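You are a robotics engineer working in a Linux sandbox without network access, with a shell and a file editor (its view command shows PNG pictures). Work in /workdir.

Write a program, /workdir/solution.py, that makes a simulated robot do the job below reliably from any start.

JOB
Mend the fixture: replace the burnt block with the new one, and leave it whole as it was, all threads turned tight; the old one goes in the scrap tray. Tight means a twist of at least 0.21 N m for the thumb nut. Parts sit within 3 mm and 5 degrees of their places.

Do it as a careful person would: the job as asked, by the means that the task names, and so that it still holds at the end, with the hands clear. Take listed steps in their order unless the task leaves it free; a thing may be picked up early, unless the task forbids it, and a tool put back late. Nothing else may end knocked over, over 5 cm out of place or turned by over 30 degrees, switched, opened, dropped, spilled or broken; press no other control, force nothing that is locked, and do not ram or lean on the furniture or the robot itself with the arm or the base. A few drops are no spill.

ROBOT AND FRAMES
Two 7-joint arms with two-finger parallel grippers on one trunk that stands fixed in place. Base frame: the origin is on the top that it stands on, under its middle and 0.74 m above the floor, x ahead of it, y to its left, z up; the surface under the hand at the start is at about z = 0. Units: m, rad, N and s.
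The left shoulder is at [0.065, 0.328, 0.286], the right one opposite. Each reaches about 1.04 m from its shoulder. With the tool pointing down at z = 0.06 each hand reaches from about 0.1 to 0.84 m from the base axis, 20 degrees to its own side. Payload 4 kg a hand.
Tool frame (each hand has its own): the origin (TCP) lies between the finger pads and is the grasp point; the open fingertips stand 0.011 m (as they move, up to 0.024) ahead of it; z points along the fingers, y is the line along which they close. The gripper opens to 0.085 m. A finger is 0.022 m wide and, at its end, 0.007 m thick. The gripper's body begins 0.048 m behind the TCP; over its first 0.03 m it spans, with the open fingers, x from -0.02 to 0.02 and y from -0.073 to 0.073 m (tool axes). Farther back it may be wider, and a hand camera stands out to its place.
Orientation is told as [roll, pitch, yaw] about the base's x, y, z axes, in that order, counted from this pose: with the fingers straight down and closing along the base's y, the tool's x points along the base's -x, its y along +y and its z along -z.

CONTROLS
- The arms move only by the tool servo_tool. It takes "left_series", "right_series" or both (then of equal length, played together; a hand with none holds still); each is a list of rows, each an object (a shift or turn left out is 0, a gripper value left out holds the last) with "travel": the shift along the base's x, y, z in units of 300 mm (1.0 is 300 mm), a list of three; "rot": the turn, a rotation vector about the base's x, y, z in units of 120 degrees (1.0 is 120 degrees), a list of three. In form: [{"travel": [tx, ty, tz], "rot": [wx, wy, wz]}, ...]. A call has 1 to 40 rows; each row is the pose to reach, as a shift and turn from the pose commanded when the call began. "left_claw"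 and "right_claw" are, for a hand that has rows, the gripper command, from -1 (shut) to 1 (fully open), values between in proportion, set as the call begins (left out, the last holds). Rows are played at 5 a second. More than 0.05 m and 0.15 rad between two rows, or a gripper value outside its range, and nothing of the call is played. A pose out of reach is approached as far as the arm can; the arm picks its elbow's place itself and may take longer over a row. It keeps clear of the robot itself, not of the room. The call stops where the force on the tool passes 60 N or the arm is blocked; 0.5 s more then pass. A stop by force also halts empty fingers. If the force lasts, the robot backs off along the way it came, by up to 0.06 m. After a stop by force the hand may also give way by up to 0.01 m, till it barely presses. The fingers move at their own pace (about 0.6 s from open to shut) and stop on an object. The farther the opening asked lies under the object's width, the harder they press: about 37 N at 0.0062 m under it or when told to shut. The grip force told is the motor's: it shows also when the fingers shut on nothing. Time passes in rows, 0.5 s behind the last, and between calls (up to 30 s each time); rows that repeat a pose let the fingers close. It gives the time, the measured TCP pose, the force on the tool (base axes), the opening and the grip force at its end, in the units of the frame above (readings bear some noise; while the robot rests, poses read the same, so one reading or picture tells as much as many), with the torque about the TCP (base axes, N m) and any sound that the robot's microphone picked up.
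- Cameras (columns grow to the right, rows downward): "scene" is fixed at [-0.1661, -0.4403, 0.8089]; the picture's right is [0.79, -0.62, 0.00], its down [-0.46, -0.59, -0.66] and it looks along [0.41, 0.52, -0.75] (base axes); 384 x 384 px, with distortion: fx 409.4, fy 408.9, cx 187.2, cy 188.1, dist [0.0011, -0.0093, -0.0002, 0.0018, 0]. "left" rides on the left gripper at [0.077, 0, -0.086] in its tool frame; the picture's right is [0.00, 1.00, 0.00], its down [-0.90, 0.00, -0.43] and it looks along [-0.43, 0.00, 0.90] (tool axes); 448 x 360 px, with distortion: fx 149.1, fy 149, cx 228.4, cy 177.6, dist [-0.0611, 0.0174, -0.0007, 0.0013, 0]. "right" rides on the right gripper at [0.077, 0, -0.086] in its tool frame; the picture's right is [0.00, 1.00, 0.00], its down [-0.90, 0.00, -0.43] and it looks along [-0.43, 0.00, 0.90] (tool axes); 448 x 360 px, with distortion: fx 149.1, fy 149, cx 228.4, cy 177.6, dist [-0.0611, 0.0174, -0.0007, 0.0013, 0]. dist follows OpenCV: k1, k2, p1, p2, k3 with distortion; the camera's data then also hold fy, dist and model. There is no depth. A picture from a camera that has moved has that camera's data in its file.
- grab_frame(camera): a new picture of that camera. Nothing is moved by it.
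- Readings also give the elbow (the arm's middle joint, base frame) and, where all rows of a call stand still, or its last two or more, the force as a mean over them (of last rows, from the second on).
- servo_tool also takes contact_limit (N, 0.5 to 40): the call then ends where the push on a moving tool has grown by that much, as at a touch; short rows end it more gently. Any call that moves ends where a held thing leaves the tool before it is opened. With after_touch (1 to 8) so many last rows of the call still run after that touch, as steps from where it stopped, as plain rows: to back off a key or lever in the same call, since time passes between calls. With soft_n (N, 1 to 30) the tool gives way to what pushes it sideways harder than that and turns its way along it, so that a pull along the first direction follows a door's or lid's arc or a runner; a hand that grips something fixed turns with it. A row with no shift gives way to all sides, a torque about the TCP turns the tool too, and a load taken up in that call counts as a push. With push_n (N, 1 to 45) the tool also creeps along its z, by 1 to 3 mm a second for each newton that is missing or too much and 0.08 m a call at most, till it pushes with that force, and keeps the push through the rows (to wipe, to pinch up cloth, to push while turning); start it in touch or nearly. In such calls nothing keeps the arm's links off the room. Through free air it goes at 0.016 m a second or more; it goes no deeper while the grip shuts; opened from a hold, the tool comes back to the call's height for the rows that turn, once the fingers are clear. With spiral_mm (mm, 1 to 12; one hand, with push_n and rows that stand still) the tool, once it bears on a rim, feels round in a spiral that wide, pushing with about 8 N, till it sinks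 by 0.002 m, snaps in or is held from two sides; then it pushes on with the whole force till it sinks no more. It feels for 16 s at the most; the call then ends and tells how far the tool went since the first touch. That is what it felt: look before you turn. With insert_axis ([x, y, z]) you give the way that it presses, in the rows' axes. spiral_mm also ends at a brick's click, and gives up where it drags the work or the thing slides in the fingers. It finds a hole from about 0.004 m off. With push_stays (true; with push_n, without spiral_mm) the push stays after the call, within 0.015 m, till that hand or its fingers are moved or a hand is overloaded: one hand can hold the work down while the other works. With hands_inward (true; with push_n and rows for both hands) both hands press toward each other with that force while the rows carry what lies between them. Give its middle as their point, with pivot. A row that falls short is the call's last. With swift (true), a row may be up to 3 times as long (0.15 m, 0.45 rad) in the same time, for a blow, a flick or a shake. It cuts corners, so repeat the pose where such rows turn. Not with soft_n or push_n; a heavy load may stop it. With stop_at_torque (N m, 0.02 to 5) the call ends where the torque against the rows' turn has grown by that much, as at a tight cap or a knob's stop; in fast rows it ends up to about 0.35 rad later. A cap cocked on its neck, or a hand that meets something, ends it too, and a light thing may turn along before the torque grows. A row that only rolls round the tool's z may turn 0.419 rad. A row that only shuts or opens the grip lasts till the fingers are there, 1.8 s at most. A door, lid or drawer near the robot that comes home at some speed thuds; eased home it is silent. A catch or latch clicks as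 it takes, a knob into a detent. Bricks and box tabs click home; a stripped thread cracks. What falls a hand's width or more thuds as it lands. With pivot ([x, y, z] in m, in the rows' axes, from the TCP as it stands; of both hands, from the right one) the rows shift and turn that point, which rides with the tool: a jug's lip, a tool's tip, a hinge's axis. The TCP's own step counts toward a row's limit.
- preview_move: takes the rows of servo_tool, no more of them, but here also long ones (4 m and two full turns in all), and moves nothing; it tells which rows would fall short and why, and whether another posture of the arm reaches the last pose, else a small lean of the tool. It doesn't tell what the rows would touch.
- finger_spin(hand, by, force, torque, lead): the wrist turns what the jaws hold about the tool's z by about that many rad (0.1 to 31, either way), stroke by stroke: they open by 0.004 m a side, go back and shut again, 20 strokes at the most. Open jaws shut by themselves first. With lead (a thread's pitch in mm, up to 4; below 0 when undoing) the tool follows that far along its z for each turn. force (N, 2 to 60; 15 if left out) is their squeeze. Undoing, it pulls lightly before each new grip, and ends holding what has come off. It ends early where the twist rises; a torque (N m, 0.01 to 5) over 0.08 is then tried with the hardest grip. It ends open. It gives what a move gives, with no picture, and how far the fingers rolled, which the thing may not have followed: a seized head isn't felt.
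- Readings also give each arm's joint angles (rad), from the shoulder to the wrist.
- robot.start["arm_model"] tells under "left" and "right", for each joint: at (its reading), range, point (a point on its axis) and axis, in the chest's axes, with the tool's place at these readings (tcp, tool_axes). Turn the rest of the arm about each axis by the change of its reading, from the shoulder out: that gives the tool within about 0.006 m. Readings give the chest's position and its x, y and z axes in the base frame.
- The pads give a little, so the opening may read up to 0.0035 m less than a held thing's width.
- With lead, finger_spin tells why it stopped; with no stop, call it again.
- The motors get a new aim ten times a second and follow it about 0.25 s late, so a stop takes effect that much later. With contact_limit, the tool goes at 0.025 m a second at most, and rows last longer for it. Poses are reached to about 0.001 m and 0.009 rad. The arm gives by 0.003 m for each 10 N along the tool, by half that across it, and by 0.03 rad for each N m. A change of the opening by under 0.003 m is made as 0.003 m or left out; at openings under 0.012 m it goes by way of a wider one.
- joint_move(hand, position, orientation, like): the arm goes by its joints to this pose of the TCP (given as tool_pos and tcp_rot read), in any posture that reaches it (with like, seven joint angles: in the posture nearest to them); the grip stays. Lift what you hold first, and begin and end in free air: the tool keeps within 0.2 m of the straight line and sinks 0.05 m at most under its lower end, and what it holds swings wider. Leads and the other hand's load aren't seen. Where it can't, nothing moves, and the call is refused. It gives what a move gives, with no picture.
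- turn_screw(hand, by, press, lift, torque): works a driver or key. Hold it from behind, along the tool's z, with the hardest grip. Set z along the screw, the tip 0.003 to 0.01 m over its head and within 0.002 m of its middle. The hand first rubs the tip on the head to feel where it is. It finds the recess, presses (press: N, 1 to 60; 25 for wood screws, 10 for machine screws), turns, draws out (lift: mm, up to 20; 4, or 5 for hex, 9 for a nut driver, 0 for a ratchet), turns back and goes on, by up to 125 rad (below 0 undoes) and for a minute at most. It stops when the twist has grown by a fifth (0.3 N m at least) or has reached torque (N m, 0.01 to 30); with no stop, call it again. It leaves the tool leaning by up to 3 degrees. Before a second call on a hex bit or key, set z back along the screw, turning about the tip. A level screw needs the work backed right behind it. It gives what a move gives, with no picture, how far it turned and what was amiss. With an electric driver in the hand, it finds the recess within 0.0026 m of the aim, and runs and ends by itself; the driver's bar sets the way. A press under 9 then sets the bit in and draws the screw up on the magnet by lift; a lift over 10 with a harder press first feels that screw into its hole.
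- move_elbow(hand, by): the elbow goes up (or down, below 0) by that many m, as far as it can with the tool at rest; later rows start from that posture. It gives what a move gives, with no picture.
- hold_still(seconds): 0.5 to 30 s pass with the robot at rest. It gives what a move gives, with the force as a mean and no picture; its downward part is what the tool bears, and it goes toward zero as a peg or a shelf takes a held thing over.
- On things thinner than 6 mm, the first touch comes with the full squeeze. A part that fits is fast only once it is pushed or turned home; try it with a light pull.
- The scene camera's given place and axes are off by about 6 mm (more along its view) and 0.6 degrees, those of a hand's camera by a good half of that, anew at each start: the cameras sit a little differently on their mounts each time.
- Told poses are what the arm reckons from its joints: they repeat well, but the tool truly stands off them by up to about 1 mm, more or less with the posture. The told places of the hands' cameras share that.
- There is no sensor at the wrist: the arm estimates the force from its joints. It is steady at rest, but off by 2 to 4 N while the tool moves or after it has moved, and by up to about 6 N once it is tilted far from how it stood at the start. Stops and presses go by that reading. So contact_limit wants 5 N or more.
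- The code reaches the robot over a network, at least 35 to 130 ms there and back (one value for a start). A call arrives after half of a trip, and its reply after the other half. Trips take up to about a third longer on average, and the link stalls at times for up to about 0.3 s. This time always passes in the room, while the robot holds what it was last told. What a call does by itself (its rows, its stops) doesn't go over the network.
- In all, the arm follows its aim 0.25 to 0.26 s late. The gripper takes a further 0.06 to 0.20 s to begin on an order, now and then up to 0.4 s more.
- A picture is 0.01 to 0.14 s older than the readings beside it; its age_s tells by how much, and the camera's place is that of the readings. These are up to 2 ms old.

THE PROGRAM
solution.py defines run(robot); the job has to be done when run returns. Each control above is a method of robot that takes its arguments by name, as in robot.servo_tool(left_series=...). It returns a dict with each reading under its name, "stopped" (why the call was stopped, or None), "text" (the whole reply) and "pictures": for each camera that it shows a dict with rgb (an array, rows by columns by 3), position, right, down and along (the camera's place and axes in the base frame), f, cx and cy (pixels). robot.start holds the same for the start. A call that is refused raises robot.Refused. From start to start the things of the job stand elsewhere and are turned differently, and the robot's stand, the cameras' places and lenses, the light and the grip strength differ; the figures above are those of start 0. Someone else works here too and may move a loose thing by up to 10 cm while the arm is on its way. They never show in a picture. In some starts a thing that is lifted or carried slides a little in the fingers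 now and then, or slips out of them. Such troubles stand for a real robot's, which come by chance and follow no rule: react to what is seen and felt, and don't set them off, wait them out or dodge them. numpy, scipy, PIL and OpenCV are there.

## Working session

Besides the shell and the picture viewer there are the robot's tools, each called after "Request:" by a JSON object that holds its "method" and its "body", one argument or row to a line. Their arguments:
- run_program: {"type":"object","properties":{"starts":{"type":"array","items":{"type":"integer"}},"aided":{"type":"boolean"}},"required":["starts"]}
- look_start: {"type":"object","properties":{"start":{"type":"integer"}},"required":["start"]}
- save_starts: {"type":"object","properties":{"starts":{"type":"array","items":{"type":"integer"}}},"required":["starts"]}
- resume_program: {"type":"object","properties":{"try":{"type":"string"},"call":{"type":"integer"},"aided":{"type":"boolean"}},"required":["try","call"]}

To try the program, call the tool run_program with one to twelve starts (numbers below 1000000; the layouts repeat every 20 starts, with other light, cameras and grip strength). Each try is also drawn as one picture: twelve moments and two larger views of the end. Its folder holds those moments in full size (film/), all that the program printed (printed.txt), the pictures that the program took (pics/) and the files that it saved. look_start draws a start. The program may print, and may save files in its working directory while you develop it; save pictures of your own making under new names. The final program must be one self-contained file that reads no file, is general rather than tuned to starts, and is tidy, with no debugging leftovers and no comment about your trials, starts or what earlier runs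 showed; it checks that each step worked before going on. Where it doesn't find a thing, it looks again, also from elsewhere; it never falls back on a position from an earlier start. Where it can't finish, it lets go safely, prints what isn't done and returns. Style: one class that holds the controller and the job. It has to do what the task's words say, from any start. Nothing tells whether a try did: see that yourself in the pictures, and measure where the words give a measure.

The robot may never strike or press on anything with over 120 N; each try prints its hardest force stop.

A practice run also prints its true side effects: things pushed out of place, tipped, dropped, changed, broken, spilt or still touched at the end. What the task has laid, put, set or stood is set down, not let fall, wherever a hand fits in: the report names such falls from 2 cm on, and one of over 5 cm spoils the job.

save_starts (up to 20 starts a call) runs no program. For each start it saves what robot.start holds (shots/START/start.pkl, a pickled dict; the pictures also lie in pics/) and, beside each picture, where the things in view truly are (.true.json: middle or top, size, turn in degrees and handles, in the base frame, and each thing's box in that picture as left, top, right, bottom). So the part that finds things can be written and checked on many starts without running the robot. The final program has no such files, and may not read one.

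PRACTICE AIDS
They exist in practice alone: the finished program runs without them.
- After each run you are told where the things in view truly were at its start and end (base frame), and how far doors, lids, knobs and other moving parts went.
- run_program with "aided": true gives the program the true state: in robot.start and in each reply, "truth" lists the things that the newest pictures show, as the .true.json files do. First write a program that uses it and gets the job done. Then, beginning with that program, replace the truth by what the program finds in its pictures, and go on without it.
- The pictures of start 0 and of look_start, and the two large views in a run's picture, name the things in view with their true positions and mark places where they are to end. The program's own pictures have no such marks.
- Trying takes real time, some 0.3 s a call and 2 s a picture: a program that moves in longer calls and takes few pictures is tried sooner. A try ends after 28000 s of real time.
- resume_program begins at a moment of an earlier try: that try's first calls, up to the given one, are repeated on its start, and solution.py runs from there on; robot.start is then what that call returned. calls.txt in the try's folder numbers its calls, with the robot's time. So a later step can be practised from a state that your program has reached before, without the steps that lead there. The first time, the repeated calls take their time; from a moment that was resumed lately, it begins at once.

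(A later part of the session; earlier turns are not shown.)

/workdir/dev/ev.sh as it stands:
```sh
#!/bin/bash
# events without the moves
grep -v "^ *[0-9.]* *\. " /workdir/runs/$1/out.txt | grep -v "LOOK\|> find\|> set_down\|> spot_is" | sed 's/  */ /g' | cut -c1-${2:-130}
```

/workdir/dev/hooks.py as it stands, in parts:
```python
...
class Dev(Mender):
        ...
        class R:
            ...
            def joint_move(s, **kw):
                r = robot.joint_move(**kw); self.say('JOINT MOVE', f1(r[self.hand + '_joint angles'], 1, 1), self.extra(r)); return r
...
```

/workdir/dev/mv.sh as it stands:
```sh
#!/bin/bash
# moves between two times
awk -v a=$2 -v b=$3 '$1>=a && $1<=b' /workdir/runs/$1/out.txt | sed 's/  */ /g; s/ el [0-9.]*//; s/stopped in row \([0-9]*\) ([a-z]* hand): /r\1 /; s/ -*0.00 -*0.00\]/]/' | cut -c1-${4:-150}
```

Request:
{"method": "run_program", "body": {
  "starts": [55,57,28,30,31,32,34,37,38,39],
  "aided": true
}}

```text
start 55: the program ran to its end; ended at 1411 s after 798 calls; force stops 0; side effects: none; picture: runs/033_start55/film.png
truly, at the start (base frame, m): new block middle [0.305, 0.113, 0.013], turned 67.0 degrees; nest plate middle [0.205, 0.08, 0.033], turned -90.0 degrees; bridge bar middle [0.205, 0.08, 0.065], turned -90.0 degrees; white sleeve middle [0.205, 0.14, 0.051], turned -90.0 degrees; white sleeve middle [0.205, 0.02, 0.051], turned -90.0 degrees; thumb nut middle [0.205, 0.14, 0.083], turned -90.0 degrees; thumb nut middle [0.205, 0.02, 0.083], turned -90.0 degrees; burnt block middle [0.205, 0.08, 0.025], turned -90.0 degrees; scrap tray top [0.243, -0.159, 0.004], turned -26.0 degrees; fixture leaflet middle [0.474, 0.168, 0.133], turned -82.0 degrees; scrap tray middle [0.243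, -0.159, 0.014], turned -26.0 degrees
truly, at the end (base frame, m): new block middle [0.205, 0.08, 0.025], turned 89.0 degrees; nest plate middle [0.206, 0.08, 0.031], turned -90.0 degrees; bridge bar middle [0.205, 0.08, 0.065], turned -90.0 degrees; thumb nut middle [0.205, 0.14, 0.083], turned 70.0 degrees; thumb nut middle [0.205, 0.02, 0.083], turned 53.0 degrees; burnt block middle [0.244, -0.156, 0.017], turned -136.0 degrees; scrap tray top [0.243, -0.159, 0.004], turned -26.0 degrees; scrap tray middle [0.243, -0.159, 0.014], turned -26.0 degrees

start 57: the program ran to its end; ended at 651 s after 385 calls; force stops 0; side effects: none; picture: runs/033_start57/film.png
truly, at the start (base frame, m): new block middle [0.282, -0.093, 0.013], turned 81.0 degrees; nest plate middle [0.195, -0.23, 0.033], turned 90.0 degrees; bridge bar middle [0.195, -0.23, 0.065], turned 90.0 degrees; white sleeve middle [0.195, -0.29, 0.051], turned 90.0 degrees; white sleeve middle [0.195, -0.17, 0.051], turned 90.0 degrees; thumb nut middle [0.195, -0.29, 0.083], turned 90.0 degrees; thumb nut middle [0.195, -0.17, 0.083], turned 90.0 degrees; burnt block middle [0.195, -0.23, 0.025], turned 90.0 degrees; scrap tray top [0.255, 0.1, 0.004], turned 87.0 degrees
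truly, at the end (base frame, m): new block middle [0.282, -0.093, 0.013], turned 81.0 degrees; nest plate middle [0.195, -0.23, 0.033], turned 90.0 degrees; bridge bar middle [0.122, 0.03, 0.011], turned 134.0 degrees; white sleeve middle [0.149, -0.354, 0.009], turned 142.0 degrees; white sleeve middle [0.17, -0.08, 0.015], turned 90.0 degrees; thumb nut middle [0.33, -0.159, 0.008], turned -146.0 degrees; thumb nut middle [0.3, -0.22, 0.008], turned -53.0 degrees; burnt block middle [0.195, -0.23, 0.025], turned 90.0 degrees; fixture leaflet middle [-0.102, -0.286, 0.133], turned 92.0 degrees
Stopped: the sleeve could not be brought to its place. Not done: take off a sleeve; take off a nest plate; put the burnt block in the tray; fit a new block; fit a nest plate; fit a sleeve; fit a sleeve; fit a bridge bar; fit a thumb nut; fit a thumb nut; check the finished job

start 28: the program ran to its end; ended at 1141 s after 596 calls; force stops 0; side effects: none; picture: runs/033_start28/film.png
truly, at the start (base frame, m): new block middle [0.245, -0.015, 0.013], turned 31.0 degrees; nest plate middle [0.205, 0.13, 0.033], turned -90.0 degrees; bridge bar middle [0.205, 0.13, 0.065], turned -90.0 degrees; white sleeve middle [0.205, 0.19, 0.051], turned -90.0 degrees; white sleeve middle [0.205, 0.07, 0.051], turned -90.0 degrees; thumb nut middle [0.205, 0.19, 0.083], turned -90.0 degrees; thumb nut middle [0.205, 0.07, 0.083], turned -90.0 degrees; burnt block middle [0.205, 0.13, 0.025], turned -90.0 degrees; scrap tray top [0.145, -0.2, 0.004], turned -93.0 degrees; fixture leaflet middle [0.497, 0.179, 0.133], turned -82.0 degrees; scrap tray middle [0.145, -0.2, 0.014], turned -93.0 degrees
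truly, at the end (base frame, m): new block middle [0.205, 0.13, 0.025], turned 90.0 degrees; nest plate middle [0.206, 0.129, 0.033], turned -90.0 degrees; bridge bar middle [0.205, 0.13, 0.065], turned -91.0 degrees; white sleeve middle [0.206, 0.07, 0.051], turned -87.0 degrees; thumb nut middle [0.205, 0.19, 0.083], turned 30.0 degrees; thumb nut middle [0.205, 0.07, 0.083], turned -4.0 degrees; burnt block middle [0.145, -0.202, 0.017], turned -117.0 degrees; scrap tray top [0.145, -0.2, 0.004], turned -93.0 degrees; scrap tray middle [0.145, -0.2, 0.014], turned -93.0 degrees

start 30: the program ran to its end; ended at 1379 s after 790 calls; force stops 0; side effects: none; picture: runs/033_start30/film.png
truly, at the start (base frame, m): new block middle [0.08, 0.118, 0.013], turned 18.0 degrees; nest plate middle [0.205, 0.23, 0.033], turned -90.0 degrees; bridge bar middle [0.205, 0.23, 0.065], turned -90.0 degrees; white sleeve middle [0.205, 0.29, 0.051], turned -90.0 degrees; white sleeve middle [0.205, 0.17, 0.051], turned -90.0 degrees; thumb nut middle [0.205, 0.29, 0.083], turned -90.0 degrees; thumb nut middle [0.205, 0.17, 0.083], turned -90.0 degrees; scrap tray top [0.232, -0.053, 0.004], turned 173.0 degrees; scrap tray middle [0.232, -0.053, 0.014], turned 173.0 degrees; fixture leaflet middle [0.489, 0.291, 0.133], turned -91.0 degrees
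truly, at the end (base frame, m): new block middle [0.205, 0.23, 0.025], turned 90.0 degrees; nest plate middle [0.205, 0.23, 0.033], turned -90.0 degrees; bridge bar middle [0.205, 0.231, 0.065], turned 90.0 degrees; white sleeve middle [0.205, 0.17, 0.051], turned -109.0 degrees; thumb nut middle [0.205, 0.29, 0.083], turned 44.0 degrees; thumb nut middle [0.205, 0.17, 0.083], turned 26.0 degrees; burnt block middle [0.233, -0.05, 0.017], turned -121.0 degrees; scrap tray top [0.232, -0.053, 0.004], turned 173.0 degrees; scrap tray middle [0.232, -0.053, 0.014], turned 173.0 degrees

start 31: the program ran to its end; ended at 1288 s after 762 calls; force stops 0; side effects: none; picture: runs/033_start31/film.png
truly, at the start (base frame, m): new block middle [0.057, 0.074, 0.013], turned -171.0 degrees; nest plate middle [0.155, 0.13, 0.033], turned -90.0 degrees; bridge bar middle [0.155, 0.13, 0.065], turned -90.0 degrees; white sleeve middle [0.155, 0.19, 0.051], turned -90.0 degrees; white sleeve middle [0.155, 0.07, 0.051], turned -90.0 degrees; thumb nut middle [0.155, 0.19, 0.083], turned -90.0 degrees; thumb nut middle [0.155, 0.07, 0.083], turned -90.0 degrees; scrap tray top [0.217, -0.137, 0.004], turned 116.0 degrees; fixture leaflet middle [0.455, 0.124, 0.133], turned -93.0 degrees; scrap tray middle [0.217, -0.137, 0.014], turned 116.0 degrees
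truly, at the end (base frame, m): new block middle [0.155, 0.13, 0.025], turned -90.0 degrees; nest plate middle [0.156, 0.13, 0.033], turned -90.0 degrees; bridge bar middle [0.155, 0.13, 0.065], turned 90.0 degrees; white sleeve middle [0.155, 0.191, 0.051], turned -96.0 degrees; white sleeve middle [0.155, 0.071, 0.051], turned -84.0 degrees; thumb nut middle [0.155, 0.19, 0.083], turned 143.0 degrees; thumb nut middle [0.155, 0.07, 0.083], turned 32.0 degrees; burnt block middle [0.218, -0.136, 0.017], turned -128.0 degrees; scrap tray top [0.217, -0.137, 0.004], turned 116.0 degrees; scrap tray middle [0.217, -0.137, 0.014], turned 116.0 degrees; fixture leaflet middle [0.455, 0.124, 0.133], turned -93.0 degrees

start 32: the program ran to its end; ended at 1759 s after 998 calls; force stops 0; side effects: none; picture: runs/033_start32/film.png
truly, at the start (base frame, m): new block middle [0.141, -0.022, 0.013], turned -131.0 degrees; nest plate middle [0.105, 0.13, 0.033], turned -90.0 degrees; bridge bar middle [0.105, 0.13, 0.065], turned -90.0 degrees; white sleeve middle [0.105, 0.19, 0.051], turned -90.0 degrees; thumb nut middle [0.105, 0.19, 0.083], turned -90.0 degrees; thumb nut middle [0.105, 0.07, 0.083], turned -90.0 degrees; scrap tray top [0.045, -0.2, 0.004], turned -93.0 degrees; fixture leaflet middle [0.338, 0.143, 0.133], turned -86.0 degrees
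truly, at the end (base frame, m): new block middle [0.105, 0.13, 0.025], turned 90.0 degrees; nest plate middle [0.105, 0.131, 0.033], turned -90.0 degrees; bridge bar middle [0.106, 0.13, 0.065], turned -90.0 degrees; white sleeve middle [0.106, 0.19, 0.051], turned -56.0 degrees; white sleeve middle [0.105, 0.071, 0.051], turned -50.0 degrees; thumb nut middle [0.105, 0.19, 0.083], turned -104.0 degrees; thumb nut middle [0.105, 0.07, 0.083], turned 175.0 degrees; burnt block middle [0.045, -0.18, 0.017], turned -88.0 degrees; scrap tray top [0.045, -0.2, 0.004], turned -93.0 degrees; scrap tray middle [0.045, -0.2, 0.014], turned -93.0 degrees

start 34: the program ran to its end; ended at 1368 s after 726 calls; force stops 0; side effects: none; picture: runs/033_start34/film.png
truly, at the start (base frame, m): new block middle [0.175, -0.083, 0.013], turned -111.0 degrees; nest plate middle [0.205, 0.13, 0.033], turned -90.0 degrees; bridge bar middle [0.205, 0.13, 0.065], turned -90.0 degrees; white sleeve middle [0.205, 0.19, 0.051], turned -90.0 degrees; white sleeve middle [0.205, 0.07, 0.051], turned -90.0 degrees; thumb nut middle [0.205, 0.19, 0.083], turned -90.0 degrees; thumb nut middle [0.205, 0.07, 0.083], turned -90.0 degrees; scrap tray top [0.145, -0.2, 0.004], turned -93.0 degrees; fixture leaflet middle [0.444, 0.226, 0.133], turned -88.0 degrees; scrap tray middle [0.145, -0.2, 0.014], turned -93.0 degrees
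truly, at the end (base frame, m): new block middle [0.205, 0.13, 0.025], turned 89.0 degrees; nest plate middle [0.205, 0.131, 0.033], turned -90.0 degrees; bridge bar middle [0.205, 0.13, 0.065], turned 90.0 degrees; white sleeve middle [0.205, 0.19, 0.051], turned -85.0 degrees; white sleeve middle [0.205, 0.07, 0.051], turned -104.0 degrees; thumb nut middle [0.205, 0.19, 0.083], turned -12.0 degrees; thumb nut middle [0.205, 0.07, 0.083], turned -3.0 degrees; burnt block middle [0.147, -0.201, 0.017], turned -124.0 degrees; scrap tray top [0.145, -0.2, 0.004], turned -93.0 degrees; scrap tray middle [0.145, -0.2, 0.014], turned -93.0 degrees

start 37: the program ran to its end; ended at 1259 s after 704 calls; force stops 0; side effects: none; picture: runs/033_start37/film.png
truly, at the start (base frame, m): new block middle [0.282, -0.093, 0.013], turned 81.0 degrees; nest plate middle [0.195, -0.23, 0.033], turned 90.0 degrees; bridge bar middle [0.195, -0.23, 0.065], turned 90.0 degrees; white sleeve middle [0.195, -0.29, 0.051], turned 90.0 degrees; white sleeve middle [0.195, -0.17, 0.051], turned 90.0 degrees; thumb nut middle [0.195, -0.29, 0.083], turned 90.0 degrees; thumb nut middle [0.195, -0.17, 0.083], turned 90.0 degrees; burnt block middle [0.195, -0.23, 0.025], turned 90.0 degrees; scrap tray top [0.255, 0.1, 0.004], turned 87.0 degrees; scrap tray middle [0.255, 0.1, 0.014], turned 87.0 degrees
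truly, at the end (base frame, m): new block middle [0.195, -0.23, 0.025], turned -90.0 degrees; nest plate middle [0.195, -0.23, 0.033], turned 90.0 degrees; bridge bar middle [0.196, -0.23, 0.065], turned 90.0 degrees; white sleeve middle [0.194, -0.29, 0.051], turned 94.0 degrees; white sleeve middle [0.196, -0.17, 0.051], turned 100.0 degrees; thumb nut middle [0.195, -0.29, 0.083], turned 163.0 degrees; thumb nut middle [0.195, -0.17, 0.083], turned -103.0 degrees; burnt block middle [0.255, 0.099, 0.017], turned 121.0 degrees; scrap tray top [0.255, 0.1, 0.004], turned 87.0 degrees; scrap tray middle [0.255, 0.1, 0.014], turned 87.0 degrees

start 38: the program ran to its end; ended at 2118 s after 977 calls; force stops 0; side effects: none; picture: runs/033_start38/film.png
truly, at the start (base frame, m): new block middle [0.239, 0.074, 0.013], turned -136.0 degrees; nest plate middle [0.205, 0.23, 0.033], turned -90.0 degrees; bridge bar middle [0.205, 0.23, 0.065], turned -90.0 degrees; white sleeve middle [0.205, 0.29, 0.051], turned -90.0 degrees; white sleeve middle [0.205, 0.17, 0.051], turned -90.0 degrees; thumb nut middle [0.205, 0.29, 0.083], turned -90.0 degrees; thumb nut middle [0.205, 0.17, 0.083], turned -90.0 degrees; scrap tray top [0.145, -0.1, 0.004], turned -93.0 degrees; fixture leaflet middle [0.441, 0.221, 0.133], turned -86.0 degrees; scrap tray middle [0.145, -0.1, 0.014], turned -93.0 degrees
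truly, at the end (base frame, m): new block middle [0.205, 0.23, 0.025], turned -90.0 degrees; nest plate middle [0.206, 0.231, 0.033], turned -90.0 degrees; bridge bar middle [0.205, 0.231, 0.065], turned -90.0 degrees; white sleeve middle [0.205, 0.291, 0.051], turned -83.0 degrees; white sleeve middle [0.205, 0.17, 0.051], turned -68.0 degrees; thumb nut middle [0.205, 0.29, 0.083], turned 155.0 degrees; thumb nut middle [0.205, 0.17, 0.083], turned 57.0 degrees; burnt block middle [0.146, -0.084, 0.017], turned -99.0 degrees; scrap tray top [0.145, -0.1, 0.004], turned -93.0 degrees; scrap tray middle [0.145, -0.1, 0.014], turned -93.0 degrees

start 39: the program ran to its end; ended at 1125 s after 609 calls; force stops 0; side effects: none; picture: runs/033_start39/film.png
truly, at the start (base frame, m): new block middle [0.125, 0.227, 0.013], turned -84.0 degrees; nest plate middle [0.205, 0.13, 0.033], turned -90.0 degrees; bridge bar middle [0.205, 0.13, 0.065], turned -90.0 degrees; white sleeve middle [0.205, 0.19, 0.051], turned -90.0 degrees; white sleeve middle [0.205, 0.07, 0.051], turned -90.0 degrees; thumb nut middle [0.205, 0.19, 0.083], turned -90.0 degrees; thumb nut middle [0.205, 0.07, 0.083], turned -90.0 degrees; scrap tray top [0.207, -0.156, 0.004], turned 125.0 degrees; fixture leaflet middle [0.461, 0.255, 0.133], turned -77.0 degrees; scrap tray middle [0.207, -0.156, 0.014], turned 125.0 degrees
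truly, at the end (base frame, m): new block middle [0.205, 0.13, 0.025], turned 90.0 degrees; nest plate middle [0.205, 0.13, 0.033], turned -90.0 degrees; bridge bar middle [0.205, 0.13, 0.065], turned -90.0 degrees; white sleeve middle [0.205, 0.07, 0.051], turned -130.0 degrees; thumb nut middle [0.205, 0.19, 0.083], turned 150.0 degrees; thumb nut middle [0.205, 0.07, 0.083], turned -5.0 degrees; burnt block middle [0.208, -0.156, 0.017], turned -118.0 degrees; scrap tray top [0.207, -0.156, 0.004], turned 125.0 degrees; scrap tray middle [0.207, -0.156, 0.014], turned 125.0 degrees
```

```bash
cd /workdir; python dev/sum.py 033 2>&1 | grep -v "FIXTURE\|odd" | cut -c1-170; dev/ev.sh 033_start55 140 | grep "plate" | grep "DETECT\|SLIP\|NOT SQ\|fit\|lay_aside\|mount" | head -40
```

```text
== 033_start28  | 1141.1  END real 1848
   mounts block:0 block:0 plate:2 sleeve:2 sleeve:0 bar:1 nut:0 nut:0 | spins 5.62T 0.035T 4.992T 0.367T | picks 18 overviews 3
== 033_start30  | 1378.8  END real 2159
   mounts block:0 plate:0 plate:0 sleeve:0 sleeve:0 bar:0 bar:0 nut:0 nut:0 | spins 4.992T 0.384T 5.463T 0.716T | picks 23 overviews 3
== 033_start31  | 1288.0  END real 2155
   mounts block:0 plate:0 plate:0 sleeve:0 sleeve:0 sleeve:0 bar:0 bar:0 nut:0 nut:0 | spins 4.992T 0.349T 5.393T 0.017T | picks 23 overviews 3
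== 033_start32  | 1759.3  END real 2607
   mounts block:0 block:0 plate:0 sleeve:2 sleeve:2 bar:0 bar:0 nut:0 nut:0 nut:0 | spins 6.423T 0.367T 8.151T 0.716T | picks 30 overviews 3
== 033_start34  | 1368.3  END real 2172
   mounts block:0 plate:0 sleeve:0 sleeve:0 bar:0 nut:0 nut:0 | spins 5.428T 0.035T 4.992T 0.192T | picks 22 overviews 4
== 033_start37  | 1259.2  END real 2071
   mounts block:0 block:0 block:0 plate:0 sleeve:0 sleeve:0 bar:0 bar:1 nut:0 nut:0 | spins 5.672T 0.035T 5.428T 0.017T | picks 22 overviews 3
== 033_start38  | 2117.9  END real 2971
   mounts block:0 plate:0 plate:1 sleeve:2 sleeve:1 bar:1 nut:2 nut:0 nut:0 | spins 12.008? 5.044T 0.541T 6.109? 6.458? 6.458? 6.458? 0.436T 5.76T 0.384T | picks 22 overv
== 033_start39  | 1125.3  END real 1893
   mounts block:0 plate:0 plate:0 sleeve:0 sleeve:0 bar:0 bar:0 nut:0 nut:0 | spins 5.428T 0.035T 4.974T 0.628T | picks 19 overviews 3
== 033_start55  | 1410.7  END real 2198
   mounts block:0 plate:0 plate:0 sleeve:2 sleeve:2 bar:0 bar:0 nut:0 nut:0 | spins 4.992T 0.559T 4.992T 0.367T | picks 23 overviews 7
== 033_start57 Stopped: the sleeve could not be brought to its place. Not done: take off a sleeve; take off a nest plate; put | 651.1  END real 1012
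   mounts  | spins  | picks 18 overviews 3
 466.3 fit nest plate 0.80 at [205.1 80.5 27.9] moved [-0.0 -0.1 -0.1] E [0.1 0.5 -0.1] yaw 0.0 tilt 0/0
 466.3 fit nest plate 0.80 at [205.1 80.5 27.9] moved [-0.0 -0.1 -0.1] E [0.1 0.5 -0.1] yaw 0.0 tilt 0/0
 466.3 fit nest plate 0.39 at [205.2 81.4 88.4] moved [0.1 0.8 -0.1] E [0.2 1.4 60.4] yaw 0.6 tilt 0/0
 466.3 fit nest plate 0.32 at [203.7 81.0 76.0] moved [-1.4 0.4 0.0] E [-1.3 1.0 48.0] yaw 0.4 tilt 0/0
 478.1 > lay_aside nest plate
 480.5 fit nest plate 0.00 at [323.0 -207.7 0.0] moved [6.9 -2.7 0.0] E [-74.0 -20.7 -6.0] yaw 19.0 tilt 0/179
 488.7 DETECT nest plate 0.83 place [380.0 -225.0 20.0] at [396.5 -186.8 12.5] up [0.05 0.08 -1.00] E [-0.5 0.2 1.5] yaw 0.3 tilt 6/174
 500.9 fit nest plate 0.85 at [396.5 -187.1 16.3] moved [0.2 0.0 -0.2] E [-0.3 0.2 1.3] yaw 0.3 tilt 6/174
 505.7 NOT SQUARE nest plate width 0.056 up in tool [0.34 0.00 0.94] at [-0.6 -0.0 13.0]
 511.1 > lay_aside nest plate
 534.9 fit nest plate 0.00 at [390.3 -274.1 76.0] moved [3.2 3.0 0.0] E [-51.3 59.2 71.0] yaw -64.9 tilt 90/180
 545.0 DETECT nest plate 0.89 place [415.0 -302.5 20.0] at [446.2 -336.5 5.9] up [0.00 -0.00 -1.00] E [1.2 0.5 -0.0] yaw 0.0 tilt 0/180
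 554.8 fit nest plate 0.89 at [446.1 -336.3 9.9] moved [-0.2 0.1 -0.0] E [1.1 0.7 -0.1] yaw 0.1 tilt 0/180
 558.9 NOT SQUARE nest plate width 0.056 up in tool [-0.25 -0.00 0.97] at [-1.0 0.0 14.9]
 564.5 > lay_aside nest plate
 581.7 fit nest plate 0.09 at [350.6 -289.6 76.0] moved [0.6 -3.6 -0.0] E [1.6 22.5 71.0] yaw -11.9 tilt 90/180
 589.5 DETECT nest plate 0.87 place [350.0 -352.5 20.0] at [349.4 -317.3 6.1] up [0.00 -0.00 -1.00] E [0.4 -0.3 0.1] yaw -0.2 tilt 0/180
 602.5 fit nest plate 0.85 at [349.8 -316.5 10.0] moved [0.4 0.7 -0.2] E [0.8 0.5 -0.0] yaw -0.2 tilt 0/180
 606.6 NOT SQUARE nest plate width 0.056 up in tool [0.52 -0.00 0.85] at [3.6 0.0 15.8]
 612.1 > lay_aside nest plate
 634.9 fit nest plate 0.07 at [374.8 -279.7 76.0] moved [-2.4 -2.6 0.0] E [-16.7 7.7 0.0] yaw -51.5 tilt 90/103
 641.7 DETECT nest plate 0.49 place [370.0 -285.0 20.0] at [437.8 -347.3 6.0] up [-0.00 0.00 -1.00] E [0.8 0.7 0.1] yaw 0.1 tilt 0/180
 663.7 DETECT nest plate 0.32 place [415.0 -20.0 20.0] at [419.8 -15.3 32.8] up [0.37 -0.23 -0.90] E [-17.0 332.7 27.8] yaw -40.4 tilt 26/18
 679.6 DETECT nest plate 0.66 place [392.5 -297.5 20.0] at [437.5 -346.9 7.7] up [0.00 -0.00 1.00] E [0.5 1.1 3.7] yaw 0.0 tilt 0/180
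 688.5 fit nest plate 0.54 at [437.6 -347.7 3.4] moved [0.2 -0.8 -0.3] E [0.6 0.3 3.4] yaw -0.0 tilt 0/180
 690.1 fit nest plate 0.71 at [437.6 -347.5 3.6] moved [0.1 -0.6 -0.1] E [0.6 0.5 3.6] yaw 0.1 tilt 0/180
 696.7 DETECT nest plate 0.67 place [437.6 -347.5 7.6] at [437.2 -347.2 4.4] up [0.00 -0.00 1.00] E [0.2 0.8 0.3] yaw 0.1 tilt 0/180
 763.0 fit nest plate 0.67 at [437.4 -348.1 0.4] moved [0.1 -0.9 0.0] E [0.4 -0.1 0.4] yaw 0.0 tilt 0/180
 769.4 DETECT nest plate 0.80 place [437.4 -348.1 4.4] at [437.8 -347.7 6.1] up [0.00 0.00 -1.00] E [0.8 0.3 0.1] yaw 0.1 tilt 0/180
 782.8 fit nest plate 0.89 at [438.0 -347.3 10.0] moved [0.2 0.3 -0.1] E [1.0 0.7 0.0] yaw 0.1 tilt 0/180
 786.9 NOT SQUARE nest plate width 0.056 up in tool [-0.25 0.00 0.97] at [-1.6 -0.0 14.5]
 793.0 fit nest plate 0.91 at [439.8 -344.1 10.0] moved [2.3 2.6 -0.0] E [0.8 -0.1 -0.0] yaw -0.1 tilt 0/180
 799.6 DETECT nest plate 0.67 place [439.8 -344.1 6.0] at [439.4 -344.1 4.3] up [-0.00 -0.00 1.00] E [0.4 -0.1 0.3] yaw -0.1 tilt 0/180
 810.7 fit nest plate 0.65 at [439.1 -343.9 0.4] moved [-0.3 0.2 0.1] E [0.1 0.1 0.4] yaw -0.0 tilt 0/180
 820.5 > mount nest plate
 826.2 fit nest plate 0.47 at [205.7 81.5 108.8] moved [0.5 1.1 -1.7] E [0.7 1.3 4.2] yaw -0.4 tilt 2/180
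 827.3 > lay_aside nest plate
 839.3 fit nest plate 0.74 at [350.2 -290.5 0.1] moved [0.2 -0.5 0.1] E [0.2 -0.5 0.1] yaw 0.1 tilt 0/180
 845.0 fit nest plate 0.64 at [350.3 -290.3 0.3] moved [0.2 0.2 0.2] E [0.3 -0.3 0.3] yaw 0.1 tilt 0/180
 854.8 > mount nest plate
```

```bash
cd /workdir; dev/ev.sh 033_start57 150 | awk '$1>380' | grep "DETECT\|SLIP\|NOT SQ\|FALSE\|lay_aside\|preview\|make_room" | head -12; echo; dev/ev.sh 033_start38 130 | awk '$1>830' | grep "DETECT\|SLIP\|NOT SQ\|FALSE\|lay_aside\|preview\|make_room\|SPIN\|screw\|mount" | head -40
```

```text
 388.1 > lay_aside sleeve
 413.1 > lay_aside sleeve
 415.1 SLIP sleeve at [195.0 -289.8 145.0]
 435.6 DETECT sleeve 0.84 place [152.5 -355.0 20.0] at [148.6 -354.1 10.1] up [0.63 0.78 0.00] E [-0.4 -0.1 1.1] yaw 0.0 tilt 90/90
 435.6 < grasp FALSE
 435.6 < pick FALSE
 450.3 DETECT sleeve 0.89 place [148.2 -354.6 10.1] at [148.2 -354.6 10.1] up [-0.60 -0.80 0.00] E [-0.8 -0.6 1.1] yaw -0.0 tilt 90/90
 450.3 < grasp FALSE
 450.3 < pick FALSE
 450.3 > make_room sleeve
 467.9 DETECT sleeve 0.88 place [148.4 -354.3 10.1] at [149.2 -353.8 11.2] up [0.65 0.76 0.10] E [0.2 0.2 2.2] yaw 0.0 tilt 84/90
 467.9 < grasp FALSE

 831.6 > mount nest plate
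 835.0 < sits_true FALSE
 836.4 > lay_aside nest plate
 851.3 preview right hand would fall short: row 4, 5, 6, 7, 8, 9 (row 4: the arm would meet the robot's body; short by 0.017 m and
 873.2 > mount nest plate
 900.3 preview right hand would fall short: row 4, 5, 6, 7, 8, 9 (row 4: the arm would meet the robot's body; short by 0.057 m and
 900.3 preview right hand would fall short: row 6, 7, 8, 9 (row 6: joint 6, 7 at its end (1 is at the shoulder); short by 0.05 m a
 930.1 > mount sleeve
 963.0 preview right hand would fall short: row 4, 5, 6, 7, 8, 9 (row 4: the arm would meet the robot's body; short by 0.032 m and
 992.3 > mount sleeve
1019.4 preview right hand would fall short: row 4, 5, 6, 7, 8, 9 (row 4: the arm would meet the robot's body; short by 0.08 m and 
1019.4 preview right hand would fall short: row 5, 6, 7, 8 (row 5: joint 6, 7 at its end (1 is at the shoulder); short by 0.023 m 
1019.4 preview right hand would fall short: row 6, 7, 8 (row 6: joint 6 at its end (1 is at the shoulder); short by 0.036 m and 0.
1019.4 preview right hand would fall short: row 4, 5, 6, 7, 8, 9 (row 4: joint 6, 7 at its end (1 is at the shoulder); short by 0.
1019.4 preview right hand would fall short: row 4, 5, 6, 7, 8, 9 (row 4: the arm would meet the robot's body; short by 0.059 m and
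1019.4 preview right hand would fall short: row 6, 7, 8, 9 (row 6: joint 6, 7 at its end (1 is at the shoulder); short by 0.038 m 
1019.4 preview right hand would fall short: row 4, 5, 6, 7, 8, 9 (row 4: the arm would meet the robot's body; short by 0.09 m and 
1019.4 preview right hand would fall short: row 4, 5, 6, 7, 8, 9 (row 4: the arm would meet the robot's body; short by 0.088 m and
1051.6 > mount bridge bar
1077.6 preview right hand would fall short: row 4, 5, 6, 7, 8, 9 (row 4: the arm would meet the robot's body; short by 0.059 m and
1077.6 preview right hand would fall short: row 6, 7, 8, 9 (row 6: joint 6, 7 at its end (1 is at the shoulder); short by 0.049 m 
1087.0 preview right hand would fall short: row 5, 6, 7, 8, 9 (row 5: the arm would meet the robot's body; short by 0.08 m and 0.0
1107.2 > mount thumb nut
1135.7 preview right hand would fall short: row 4, 5, 6, 7, 8, 9 (row 4: the arm would meet the robot's body; short by 0.033 m and
1140.9 > screw_on thumb nut
1226.3 SPIN 12.008 None [0.2039, 0.1696, 0.1003] 
1293.1 SPIN 5.044 the twist at the wrist rose to the torque asked for [0.2042, 0.1696, 0.1006] 
1341.7 SPIN 0.541 the twist at the wrist rose to the torque asked for [0.2047, 0.1702, 0.1005] 
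1400.4 > mount thumb nut
1417.0 preview right hand would fall short: row 4, 5, 6, 7, 8, 9 (row 4: the arm would meet the robot's body; short by 0.078 m and
1417.0 preview right hand would fall short: row 5, 6, 7, 8 (row 5: joint 6, 7 at its end (1 is at the shoulder); short by 0.022 m 
1417.0 preview right hand would fall short: row 6, 7, 8 (row 6: joint 6 at its end (1 is at the shoulder); short by 0.036 m and 0.
1417.0 preview right hand would fall short: row 4, 5, 6, 7, 8, 9 (row 4: joint 6, 7 at its end (1 is at the shoulder); short by 0.
1417.0 preview right hand would fall short: row 4, 5, 6, 7, 8, 9 (row 4: the arm would meet the robot's body; short by 0.057 m and
1417.0 preview right hand would fall short: row 6, 7, 8, 9 (row 6: joint 6, 7 at its end (1 is at the shoulder); short by 0.038 m 
1417.0 preview right hand would fall short: row 4, 5, 6, 7, 8, 9 (row 4: the arm would meet the robot's body; short by 0.083 m and
1423.5 > screw_on thumb nut
1511.8 SPIN 6.109 None [0.204, 0.2898, 0.1012] 
1574.9 SPIN 6.458 None [0.204, 0.2898, 0.1017] 
1637.5 SPIN 6.458 None [0.2041, 0.29, 0.1004] 
```

```bash
cd /workdir; grep " \. " runs/033_start38/out.txt | awk 'NR%28==0' | sed 's/  */ /g; s/ err .* gap/ gap/' | cut -c1-130 | head -32; dev/mv.sh 033_start38 1135 1165 170 | grep " \. " | sed 's/ F \[[^]]*\]//' | head -9; dev/ev.sh 033_start38 120 | awk '$1>1420' | grep "SPIN\|FALSE\|fit"
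```

```text
 94.4 . 1 to [203.9 290.5 101.5] [-4.15 0.00 0.00] gap [29.1] q [1.7 1.1 1.1 1.0 -1.0 1.4 -1.9] el 0.45 
 155.6 . 1 to [203.9 290.5 105.6] [-4.15 0.00 0.00] gap [27.9] q [1.7 1.1 1.1 1.0 -1.0 1.5 -1.9] el 0.45 
 213.3 . 2 to [243.2 279.7 145.0] [-1.20 0.00 0.00] gap [30.0] q [0.9 1.1 -1.1 0.9 0.9 1.5 0.2] el 0.47 
 296.4 . 9 to [195.8 47.9 145.0] [-0.55 0.00 0.00] gap [44.1] q [0.5 0.8 -1.3 1.9 0.9 1.1 0.5] el 0.58 
 366.9 . 1 to [204.3 170.5 103.4] [-4.20 0.00 0.00] gap [27.6] q [1.8 0.9 1.0 1.6 -0.8 1.1 -1.7] el 0.55 
 445.2 . 13 to [160.1 69.8 145.0] [-1.06 0.00 0.00] gap [27.6] q [0.8 0.6 -0.8 1.8 0.6 0.9 0.2] el 0.64 
 521.4 . 21 to [330.0 -135.2 145.0] [-1.57 1.02 0.00] gap [26.1] q [-0.8 0.8 -0.8 2.4 2.1 -0.5 -0.4] el 0.57 
 601.0 . 15 to [190.0 10.0 145.0] [-2.37 0.00 0.00] gap [34.5] q [2.1 0.7 1.4 2.0 2.3 -1.1 -2.7] el 0.59 
 675.1 . 16 to [250.0 -240.0 390.0] [-3.14 0.00 0.00] gap [49.2] q [2.0 0.6 2.5 1.8 2.8 -1.8 -2.7] el 0.64 
 752.7 . 5 to [145.6 -83.2 145.0] [-1.73 0.00 0.00] gap [44.1] q [2.3 0.4 1.5 2.3 2.6 -0.8 -2.2] el 0.67 
 831.6 . 14 to [80.8 140.0 145.0] [-1.57 0.00 -0.00] gap [56.1] q [2.0 0.7 0.8 1.7 2.6 -1.0 -2.6] el 0.62 
 892.8 . 11 to [204.8 231.3 47.6] [-1.57 0.00 0.00] gap [56.1] q [1.7 1.0 0.7 1.3 2.5 -1.1 -2.4] el 0.52 STOP stopped in row 11 (r
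 963.0 . 16 to [250.0 -240.0 390.0] [-3.14 0.00 0.00] gap [33.6] q [2.1 0.6 2.5 1.8 2.8 -1.8 -2.7] el 0.64 
1042.5 . 2 to [329.3 -199.0 64.7] [-1.57 -0.00 0.00] gap [39.6] q [1.2 0.6 1.0 2.3 2.2 -0.7 -1.0] el 0.62 
1111.5 . 4 to [204.5 171.2 122.4] [-1.89 -0.00 0.00] gap [27.6] q [1.8 0.8 1.0 1.5 2.4 -1.2 -2.6] el 0.56 
1185.7 . 13 to [204.3 170.5 104.3] [-4.20 0.00 0.00] gap [27.6] q [1.8 0.9 1.0 1.5 2.3 -1.2 -3.1] el 0.55 STOP None ["right hand o
1403.1 . 10 to [203.8 290.2 145.0] [-1.97 -0.00 0.00] gap [27.6] q [1.7 1.1 1.1 1.0 2.2 -1.5 -2.9] el 0.48 
1454.3 . 9 to [203.9 290.5 106.8] [-1.20 0.00 0.00] gap [42.0] q [1.8 1.3 1.5 1.0 1.9 -1.7 -2.0] el 0.4 
1504.2 . 9 to [203.9 290.5 103.0] [-1.20 0.00 0.00] gap [42.0] q [1.8 1.3 1.5 1.0 1.9 -1.6 -2.0] el 0.4 
1844.5 . 9 to [203.9 290.5 103.2] [-1.20 0.00 0.00] gap [30.0] q [1.0 1.2 -1.1 1.0 1.0 1.5 0.1] el 0.45 
1907.1 . 9 to [203.9 290.5 107.3] [-1.20 0.00 0.00] gap [27.9] q [1.0 1.2 -1.1 1.0 1.0 1.5 0.1] el 0.44 
1961.8 . 7 to [203.9 290.5 109.0] [-1.20 0.00 0.00] gap [41.1] q [1.0 1.2 -1.1 0.9 1.0 1.5 0.1] el 0.45 
2016.5 . 8 to [203.9 290.5 105.2] [-1.20 0.00 0.00] gap [42.0] q [1.0 1.2 -1.1 0.9 1.0 1.5 0.1] el 0.45 
2117.9 . 5 to [145.2 -83.8 320.0] [-1.73 0.00 0.00] gap [44.7] q [0.0 -0.2 -1.0 1.9 -0.2 1.4 0.4] el 0.7 
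1135.7 . 16 to [250.0 -240.0 390.0] [-3.14] err [-0.2 -0.2 0.0] [-2 2 5] gap [44.1] q [2.0 0.6 2.5 1.8 2.8 -1.8 -2.7] 
1140.9 . 19 to [204.3 170.5 145.0] [-2.29] err [-0.1 0.1 0.3] [-2 2 -5] gap [44.1] q [1.9 0.9 1.1 1.5 2.4 -1.2 -3.0] 
1144.4 . 9 to [204.3 170.5 145.0] [0.51] err [0.4 0.9 0.4] [0 3 5] gap [40.8] q [1.5 0.7 0.3 1.5 2.9 -1.0 -0.6] 
1146.6 . 7 to [204.3 170.5 109.0] [0.51] err [0.4 -0.2 0.5] [0 3 5] gap [40.8] q [1.6 0.7 0.5 1.5 2.8 -1.0 -0.5] 
1147.8 . 1 to [204.3 170.5 109.0] [0.51] err [0.6 -0.3 0.7] [-2 -1 5] gap [27.6] q [1.6 0.7 0.5 1.5 2.8 -1.0 -0.5] 
1151.6 . 13 to [204.3 170.5 107.1] [-4.20] err [-1.0 -1.3 2.0] [1812 -2 -3] gap [27.6] q [1.8 0.9 1.0 1.6 2.4 -1.2 -3.1] STOP None ["right hand out of reach, 
1153.2 . 1 to [203.3 169.2 109.1] [-2.39] err [0.0 0.0 0.1] [-2 1 1] gap [42.3] q [1.8 0.9 1.0 1.6 2.4 -1.2 -3.1] 
1158.2 . 22 to [204.3 170.5 108.1] [0.51] err [1.7 2.2 -0.4] [0 0 4] gap [42.3] q [1.6 0.7 0.5 1.5 2.8 -1.0 -0.5] 
1159.5 . 1 to [204.3 170.5 108.1] [0.51] err [1.6 0.6 -1.4] [0 -5 5] gap [29.7] q [1.6 0.7 0.5 1.5 2.8 -1.0 -0.5] 
1423.5 fit thumb nut 0.91 at [203.9 289.7 83.5] moved [-0.0 -0.8 -0.0] E [-1.1 -0.3 -0.0] yaw 0.0 tilt 0/0
1423.5 fit thumb nut 0.76 at [204.2 288.7 76.0] moved [0.3 -1.7 0.0] E [-0.8 -1.3 -7.5] yaw 0.0 tilt 0/0
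1423.5 fit thumb nut 0.89 at [203.9 289.7 83.5] moved [-0.0 -0.8 -0.0] E [-1.1 -0.3 -0.0] yaw 0.0 tilt 0/0
1423.5 fit thumb nut 0.73 at [203.5 290.3 88.5] moved [-0.4 -0.2 -0.0] E [-1.5 0.3 5.0] yaw 0.0 tilt 0/0
1511.8 SPIN 6.109 None [0.204, 0.2898, 0.1012] 
1574.9 SPIN 6.458 None [0.204, 0.2898, 0.1017] 
1637.5 SPIN 6.458 None [0.2041, 0.29, 0.1004] 
1699.8 SPIN 6.458 None [0.2038, 0.2897, 0.1009] 
1762.0 SPIN 0.436 the twist at the wrist rose to the torque asked for [0.2041, 0.2908, 0.1009] 
1782.4 fit thumb nut 0.91 at [203.8 289.6 76.0] moved [-0.1 -0.8 -0.0] E [-1.2 -0.4 0.5] yaw 0.0 tilt 0/0
1782.4 fit thumb nut 0.91 at [203.8 289.6 76.0] moved [-0.1 -0.8 -0.0] E [-1.2 -0.4 0.5] yaw 0.0 tilt 0/0
1782.4 fit thumb nut 0.77 at [204.8 293.6 83.5] moved [0.9 3.1 -0.0] E [-0.2 3.6 8.0] yaw 0.0 tilt 0/0
1782.4 fit thumb nut 0.41 at [204.6 294.9 88.5] moved [0.7 4.4 -0.0] E [-0.4 4.9 13.0] yaw 0.0 tilt 0/0
1782.4 < screw_on FALSE
1793.5 fit thumb nut 0.93 at [203.9 289.7 76.0] moved [0.1 0.1 -0.0] E [-1.1 -0.3 0.5] yaw 0.0 tilt 0/0
1793.5 fit thumb nut 0.92 at [203.9 289.7 76.0] moved [-0.0 -0.7 -0.0] E [-1.1 -0.3 0.5] yaw 0.0 tilt 0/0
1793.5 fit thumb nut 0.63 at [203.3 290.8 83.5] moved [-0.6 0.3 -0.0] E [-1.7 0.8 8.0] yaw 0.0 tilt 0/0
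1793.5 fit thumb nut 0.47 at [203.1 291.6 88.5] moved [-0.9 1.1 -0.0] E [-1.9 1.6 13.0] yaw 0.0 tilt 0/0
1797.1 < unscrew FALSE
1797.1 < pick FALSE
1816.3 fit thumb nut 0.96 at [203.6 290.6 76.0] moved [-0.3 0.8 -0.0] E [-1.4 0.6 0.5] yaw 0.0 tilt 0/0
1816.3 fit thumb nut 0.96 at [203.6 290.6 76.0] moved [-0.3 0.1 -0.0] E [-1.4 0.6 0.5] yaw 0.0 tilt 0/0
1816.3 fit thumb nut 0.85 at [207.8 287.7 83.5] moved [3.9 -2.8 -0.0] E [2.8 -2.3 8.0] yaw 0.0 tilt 0/0
1816.3 fit thumb nut 0.28 at [201.6 289.7 88.5] moved [-2.3 -0.8 0.0] E [-3.4 -0.3 13.0] yaw 0.0 tilt 0/0
1949.9 fit thumb nut 0.88 at [203.3 290.6 110.8] moved [-0.1 -0.2 -0.0] E [-1.7 -0.4 -0.7] yaw 0.0 tilt 0/0
1957.4 fit thumb nut 0.90 at [203.9 290.1 83.5] moved [-0.0 -0.4 -0.0] E [-1.1 0.1 -0.0] yaw 0.0 tilt 0/0
1957.4 fit thumb nut 0.79 at [203.3 285.9 76.0] moved [-0.6 -4.6 0.0] E [-1.7 -4.1 -7.5] yaw 0.0 tilt 0/0
1957.4 fit thumb nut 0.91 at [203.9 290.1 83.5] moved [0.0 -0.4 -0.0] E [-1.1 0.1 -0.0] yaw 0.0 tilt 0/0
1957.4 fit thumb nut 0.73 at [204.5 292.5 88.5] moved [0.6 2.0 -0.0] E [-0.5 2.5 5.0] yaw 0.0 tilt 0/0
2054.8 SPIN 5.76 the twist at the wrist rose to the torque asked for [0.2049, 0.2903, 0.1006] 
2089.9 SPIN 0.384 the twist at the wrist rose to the torque asked for [0.2043, 0.2906, 0.1005] 
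2105.3 fit thumb nut 0.92 at [203.9 290.1 76.0] moved [0.0 -0.4 -0.0] E [-1.1 0.1 0.5] yaw -0.0 tilt 0/0
2105.3 fit thumb nut 0.92 at [203.9 290.1 76.0] moved [0.0 -0.4 -0.0] E [-1.1 0.1 0.5] yaw -0.0 tilt 0/0
2105.3 fit thumb nut 0.67 at [203.7 293.8 83.5] moved [-0.2 3.3 -0.0] E [-1.3 3.8 8.0] yaw -0.0 tilt 0/0
2105.3 fit thumb nut 0.34 at [202.9 289.3 88.5] moved [-1.0 -1.1 0.0] E [-2.1 -0.7 13.0] yaw -0.0 tilt 0/0
2107.6 fit bridge bar 0.98 at [204.2 231.2 54.0] moved [-0.0 1.1 0.0] E [-0.8 0.2 0.0] yaw 0.4 tilt 0/0
2107.6 fit bridge bar 0.98 at [204.2 231.2 54.0] moved [0.1 0.7 0.0] E [-0.8 0.2 0.0] yaw 0.4 tilt 0/0
2107.6 fit bridge bar 0.54 at [203.3 231.2 76.5] moved [-0.8 0.7 0.0] E [-1.7 0.2 22.5] yaw 0.3 tilt 0/0
2107.6 fit bridge bar 0.71 at [204.5 231.2 64.0] moved [0.4 0.7 -0.0] E [-0.5 0.2 10.0] yaw 0.0 tilt 0/0
2109.8 fit thumb nut 0.96 at [204.0 170.0 76.0] moved [0.5 0.5 -0.0] E [-1.0 -0.0 0.5] yaw 0.0 tilt 0/0
2109.8 fit thumb nut 0.97 at [204.0 170.0 76.0] moved [-0.2 -0.5 -0.0] E [-1.0 -0.0 0.5] yaw 0.0 tilt 0/0
2109.8 fit thumb nut 0.86 at [204.5 174.1 83.5] moved [0.2 3.6 -0.0] E [-0.5 4.1 8.0] yaw 0.0 tilt 0/0
2109.8 fit thumb nut 0.23 at [203.0 173.0 88.5] moved [-1.2 2.5 -0.0] E [-2.0 3.0 13.0] yaw 0.0 tilt 0/0
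2112.0 fit thumb nut 0.90 at [203.8 290.1 76.0] moved [-0.2 0.1 -0.0] E [-1.2 0.1 0.5] yaw -0.0 tilt 0/0
2112.0 fit thumb nut 0.90 at [203.8 290.2 76.0] moved [-0.1 -0.3 -0.0] E [-1.2 0.2 0.5] yaw -0.0 tilt 0/0
2112.0 fit thumb nut 0.67 at [203.6 293.8 83.5] moved [-0.3 3.3 -0.0] E [-1.4 3.8 8.0] yaw -0.0 tilt 0/0
2112.0 fit thumb nut 0.37 at [202.3 288.9 88.5] moved [-1.6 -1.6 -0.0] E [-2.7 -1.1 13.0] yaw -0.0 tilt 0/0
2115.8 fit burnt block 0.89 at [145.8 -83.2 4.0] moved [0.6 0.5 0.0] E [-0.2 0.8 -0.5] yaw 0.4 tilt 0/0
2115.8 fit scrap tray 0.86 at [144.1 -99.8 0.3] moved [0.2 -0.5 0.1] E [-0.9 0.2 0.3] yaw 0.1 tilt 0/0
```

```bash
cd /workdir; grep -n "joint_move" runs/033_start38/calls.txt | cut -c1-260 | sed -n '1p;2p;$p'; grep -c joint_move runs/033_start38/calls.txt; dev/mv.sh 033_start38 1793 1817 170 | grep " \. \|JOINT" | sed 's/ F \[[^]]*\]//; s/ err .* gap/ gap/' | head; dev/mv.sh 033_start38 505 545 170 | grep " \. \|JOINT\|NOT" | sed 's/ F \[[^]]*\]//; s/ err .* gap/ gap/' | head -20
```

```text
805:805 1811.1 s joint_move
805:805 1811.1 s joint_move
1
1793.5 . 24 to [203.8 229.6 145.0] [-1.45] gap [44.7] q [1.8 1.0 1.1 1.3 2.3 -1.4 -2.2] 
1796.3 . 23 to [203.9 290.5 145.0] [-4.15] gap [41.7] q [1.8 1.2 1.6 1.2 1.9 -1.7 -3.1] STOP None ["right hand out of reach,
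1797.1 . 1 to [227.5 240.4 144.6] [-2.44 -0.00 -0.01] gap [41.7] q [1.8 1.2 1.6 1.2 1.9 -1.7 -3.1] 
1799.5 . 19 to [250.0 -240.0 390.0] [-3.14] gap [41.7] q [1.8 0.9 1.9 1.1 2.1 -2.1 -3.1] STOP None ['right hand out of reach
1799.5 JOINT MOVE [0.6 -0.3 0.1 1.8 0.0 1.6 -0.5] 
1816.3 . 20 to [203.9 229.7 145.0] [-3.02] gap [41.7] q [1.2 0.8 -0.2 1.2 0.2 1.1 -1.3] 
 506.0 . 8 to [277.0 4.9 80.1] [-0.19 -0.16 -0.53] gap [39.9] q [0.8 0.9 -1.0 2.0 1.3 1.3 0.4] 
 507.2 . 2 to [276.2 4.8 80.1] [-0.19 -0.16 -0.53] gap [39.9] q [0.8 0.9 -1.0 2.0 1.3 1.3 0.4] 
 509.6 . 8 to [275.8 2.7 39.2] [-0.19 -0.16 -0.53] gap [39.9] q [0.8 1.0 -0.9 2.1 1.4 1.3 0.3] 
 511.3 . 1 to [275.8 2.7 39.2] [-0.19 -0.16 -0.53] gap [26.1] q [0.8 1.0 -0.9 2.1 1.4 1.3 0.3] 
 511.3 NOT SQUARE bridge bar width 0.026 up in tool [0.59 0.00 0.81] at [-5.4 -0.0 8.3]
 516.3 . 12 to [275.8 2.7 145.0] [-0.19 -0.16 -0.53] gap [26.1] q [0.7 0.8 -1.1 2.0 1.2 1.4 0.6] 
 521.4 . 21 to [330.0 -135.2 145.0] [-1.57 1.02 0.00] gap [26.1] q [-0.8 0.8 -0.8 2.4 2.1 -0.5 -0.4] 
 522.5 . 2 to [330.0 -135.2 133.8] [-1.57 1.02 0.00] gap [26.1] q [-0.8 0.9 -0.8 2.4 2.1 -0.5 -0.4] 
 525.0 . 8 to [330.0 -135.2 93.8] [-1.57 1.02 0.00] gap [26.1] q [-0.8 1.1 -0.8 2.4 2.0 -0.3 -0.2] 
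 526.7 . 6 to [330.0 -135.2 80.8] [-1.57 1.02 0.00] gap [26.1] q [-0.8 1.1 -0.8 2.4 2.0 -0.3 -0.2] STOP r6 the force on the tool 
 527.7 . 2 to [330.2 -134.9 82.7] [-1.57 1.02 -0.00] gap [26.1] q [-0.8 1.1 -0.8 2.4 2.0 -0.3 -0.2] 
 529.0 . 1 to [330.2 -134.9 84.5] [-1.57 1.02 -0.00] gap [40.5] q [-0.8 1.1 -0.8 2.4 2.0 -0.3 -0.2] 
 531.4 . 6 to [330.2 -164.7 102.8] [-1.57 1.02 -0.00] gap [39.9] q [-0.8 1.0 -0.7 2.4 2.2 -0.5 -0.3] 
 532.6 . 3 to [330.2 -164.7 145.0] [-1.57 1.02 -0.00] gap [39.9] q [-0.8 0.8 -0.7 2.4 2.2 -0.6 -0.4] 
 535.5 . 9 to [330.2 -164.7 145.0] [-1.57] gap [39.9] q [0.7 0.3 0.2 2.2 3.1 -0.7 -2.0] 
 540.7 . 16 to [250.0 -240.0 390.0] [-3.14] gap [39.9] q [1.9 0.6 2.5 1.8 2.8 -1.8 -2.6] 
 543.7 . 11 to [330.0 -120.0 145.0] [-2.92] gap [39.9] q [1.6 0.9 1.7 2.1 2.2 -1.3 -2.5] 
```

```bash
cd /workdir; awk '$2>534 && $2<543' runs/033_start38/calls.txt; cat > solution.py <<'E'
import numpy as np
from scipy.spatial.transform import Rotation as R
def run(robot):
    r=robot.hold_still(seconds=0.5)
    print(r['right_tool_pos'], r['right_tcp_rot'], r['right_joint angles'])
    like=[0.6,-0.3,0.1,1.8,0.0,1.6,-0.5]
    p=np.array(r['right_tool_pos'])
    out=np.arctan2(p[1]+0.328,p[0]-0.065)
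    def rot(lean,yaw=np.pi): return R.from_rotvec(lean*np.array([np.sin(out),-np.cos(out),0]))*R.from_euler('z',yaw)
    def tryit(pos,lean,yaw=np.pi):
        try:
            q=robot.joint_move(hand='right',position=list(map(float,pos)),orientation=rot(lean,yaw).as_euler('xyz').tolist(),like=like)
            print('OK',pos,lean,q['right_joint angles']); return True
        except robot.Refused as e: print('no',pos,lean,str(e)[:200]); return False
    for pos,lean in ((p,0),(p,0.5),(p,1.0),(p+(0.2,0.05,0.0),0.0),(p+(0.2,0.05,0.0),0.6),(p+(0.2,0.05,0.0),1.2),(p+(0.2,0.05,0.2),1.2)):
        if tryit(pos,lean): break
E
```

```text
285 535.5 s servo_tool
286 540.7 s servo_tool
287 540.9 s preview_move
```

Request:
{"method": "resume_program", "body": {
  "try": "033_start38",
  "call": 286
}}

```text
start 38: the program ran to its end; ended at 554 s after 3 calls; force stops 0; side effects: none; picture: runs/034_start38/film.png
truly, at the start (base frame, m): new block middle [0.239, 0.074, 0.013], turned -136.0 degrees; nest plate middle [0.205, 0.23, 0.033], turned -90.0 degrees; bridge bar middle [0.205, 0.23, 0.065], turned -90.0 degrees; white sleeve middle [0.205, 0.29, 0.051], turned -90.0 degrees; white sleeve middle [0.205, 0.17, 0.051], turned -90.0 degrees; thumb nut middle [0.205, 0.29, 0.083], turned -90.0 degrees; thumb nut middle [0.205, 0.17, 0.083], turned -90.0 degrees; scrap tray top [0.145, -0.1, 0.004], turned -93.0 degrees; fixture leaflet middle [0.441, 0.221, 0.133], turned -86.0 degrees; scrap tray middle [0.145, -0.1, 0.014], turned -93.0 degrees
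truly, at the end (base frame, m): new block middle [0.239, 0.074, 0.013], turned -136.0 degrees; nest plate middle [0.205, 0.23, 0.033], turned -90.0 degrees; bridge bar middle [0.33, -0.2, 0.011], turned -90.0 degrees; white sleeve middle [0.205, 0.29, 0.051], turned -90.0 degrees; white sleeve middle [0.205, 0.17, 0.051], turned -90.0 degrees; thumb nut middle [0.244, -0.003, 0.008], turned 52.0 degrees; thumb nut middle [0.161, 0.071, 0.008], turned 97.0 degrees; burnt block middle [0.205, 0.23, 0.025], turned -90.0 degrees; scrap tray top [0.145, -0.1, 0.004], turned -93.0 degrees; scrap tray middle [0.145, -0.1, 0.014], turned -93.0 degrees; long divider middle [0.21, -0.5, 0.032], turned -90.0 degrees; long divider middle [0.174, -0.5, 0.032], turned -90.0 degrees
[0.2498, -0.2395, 0.3904] [0.001, 0.005, -3.142] [1.943, 0.637, 2.482, 1.822, 2.752, -1.824, -2.602]
no [ 0.2498 -0.2395  0.3904] 0 it found no way there; nothing moved
OK [ 0.2498 -0.2395  0.3904] 0.5 [0.873, -0.653, 0.096, 2.091, 0.234, 1.227, -0.81]
```

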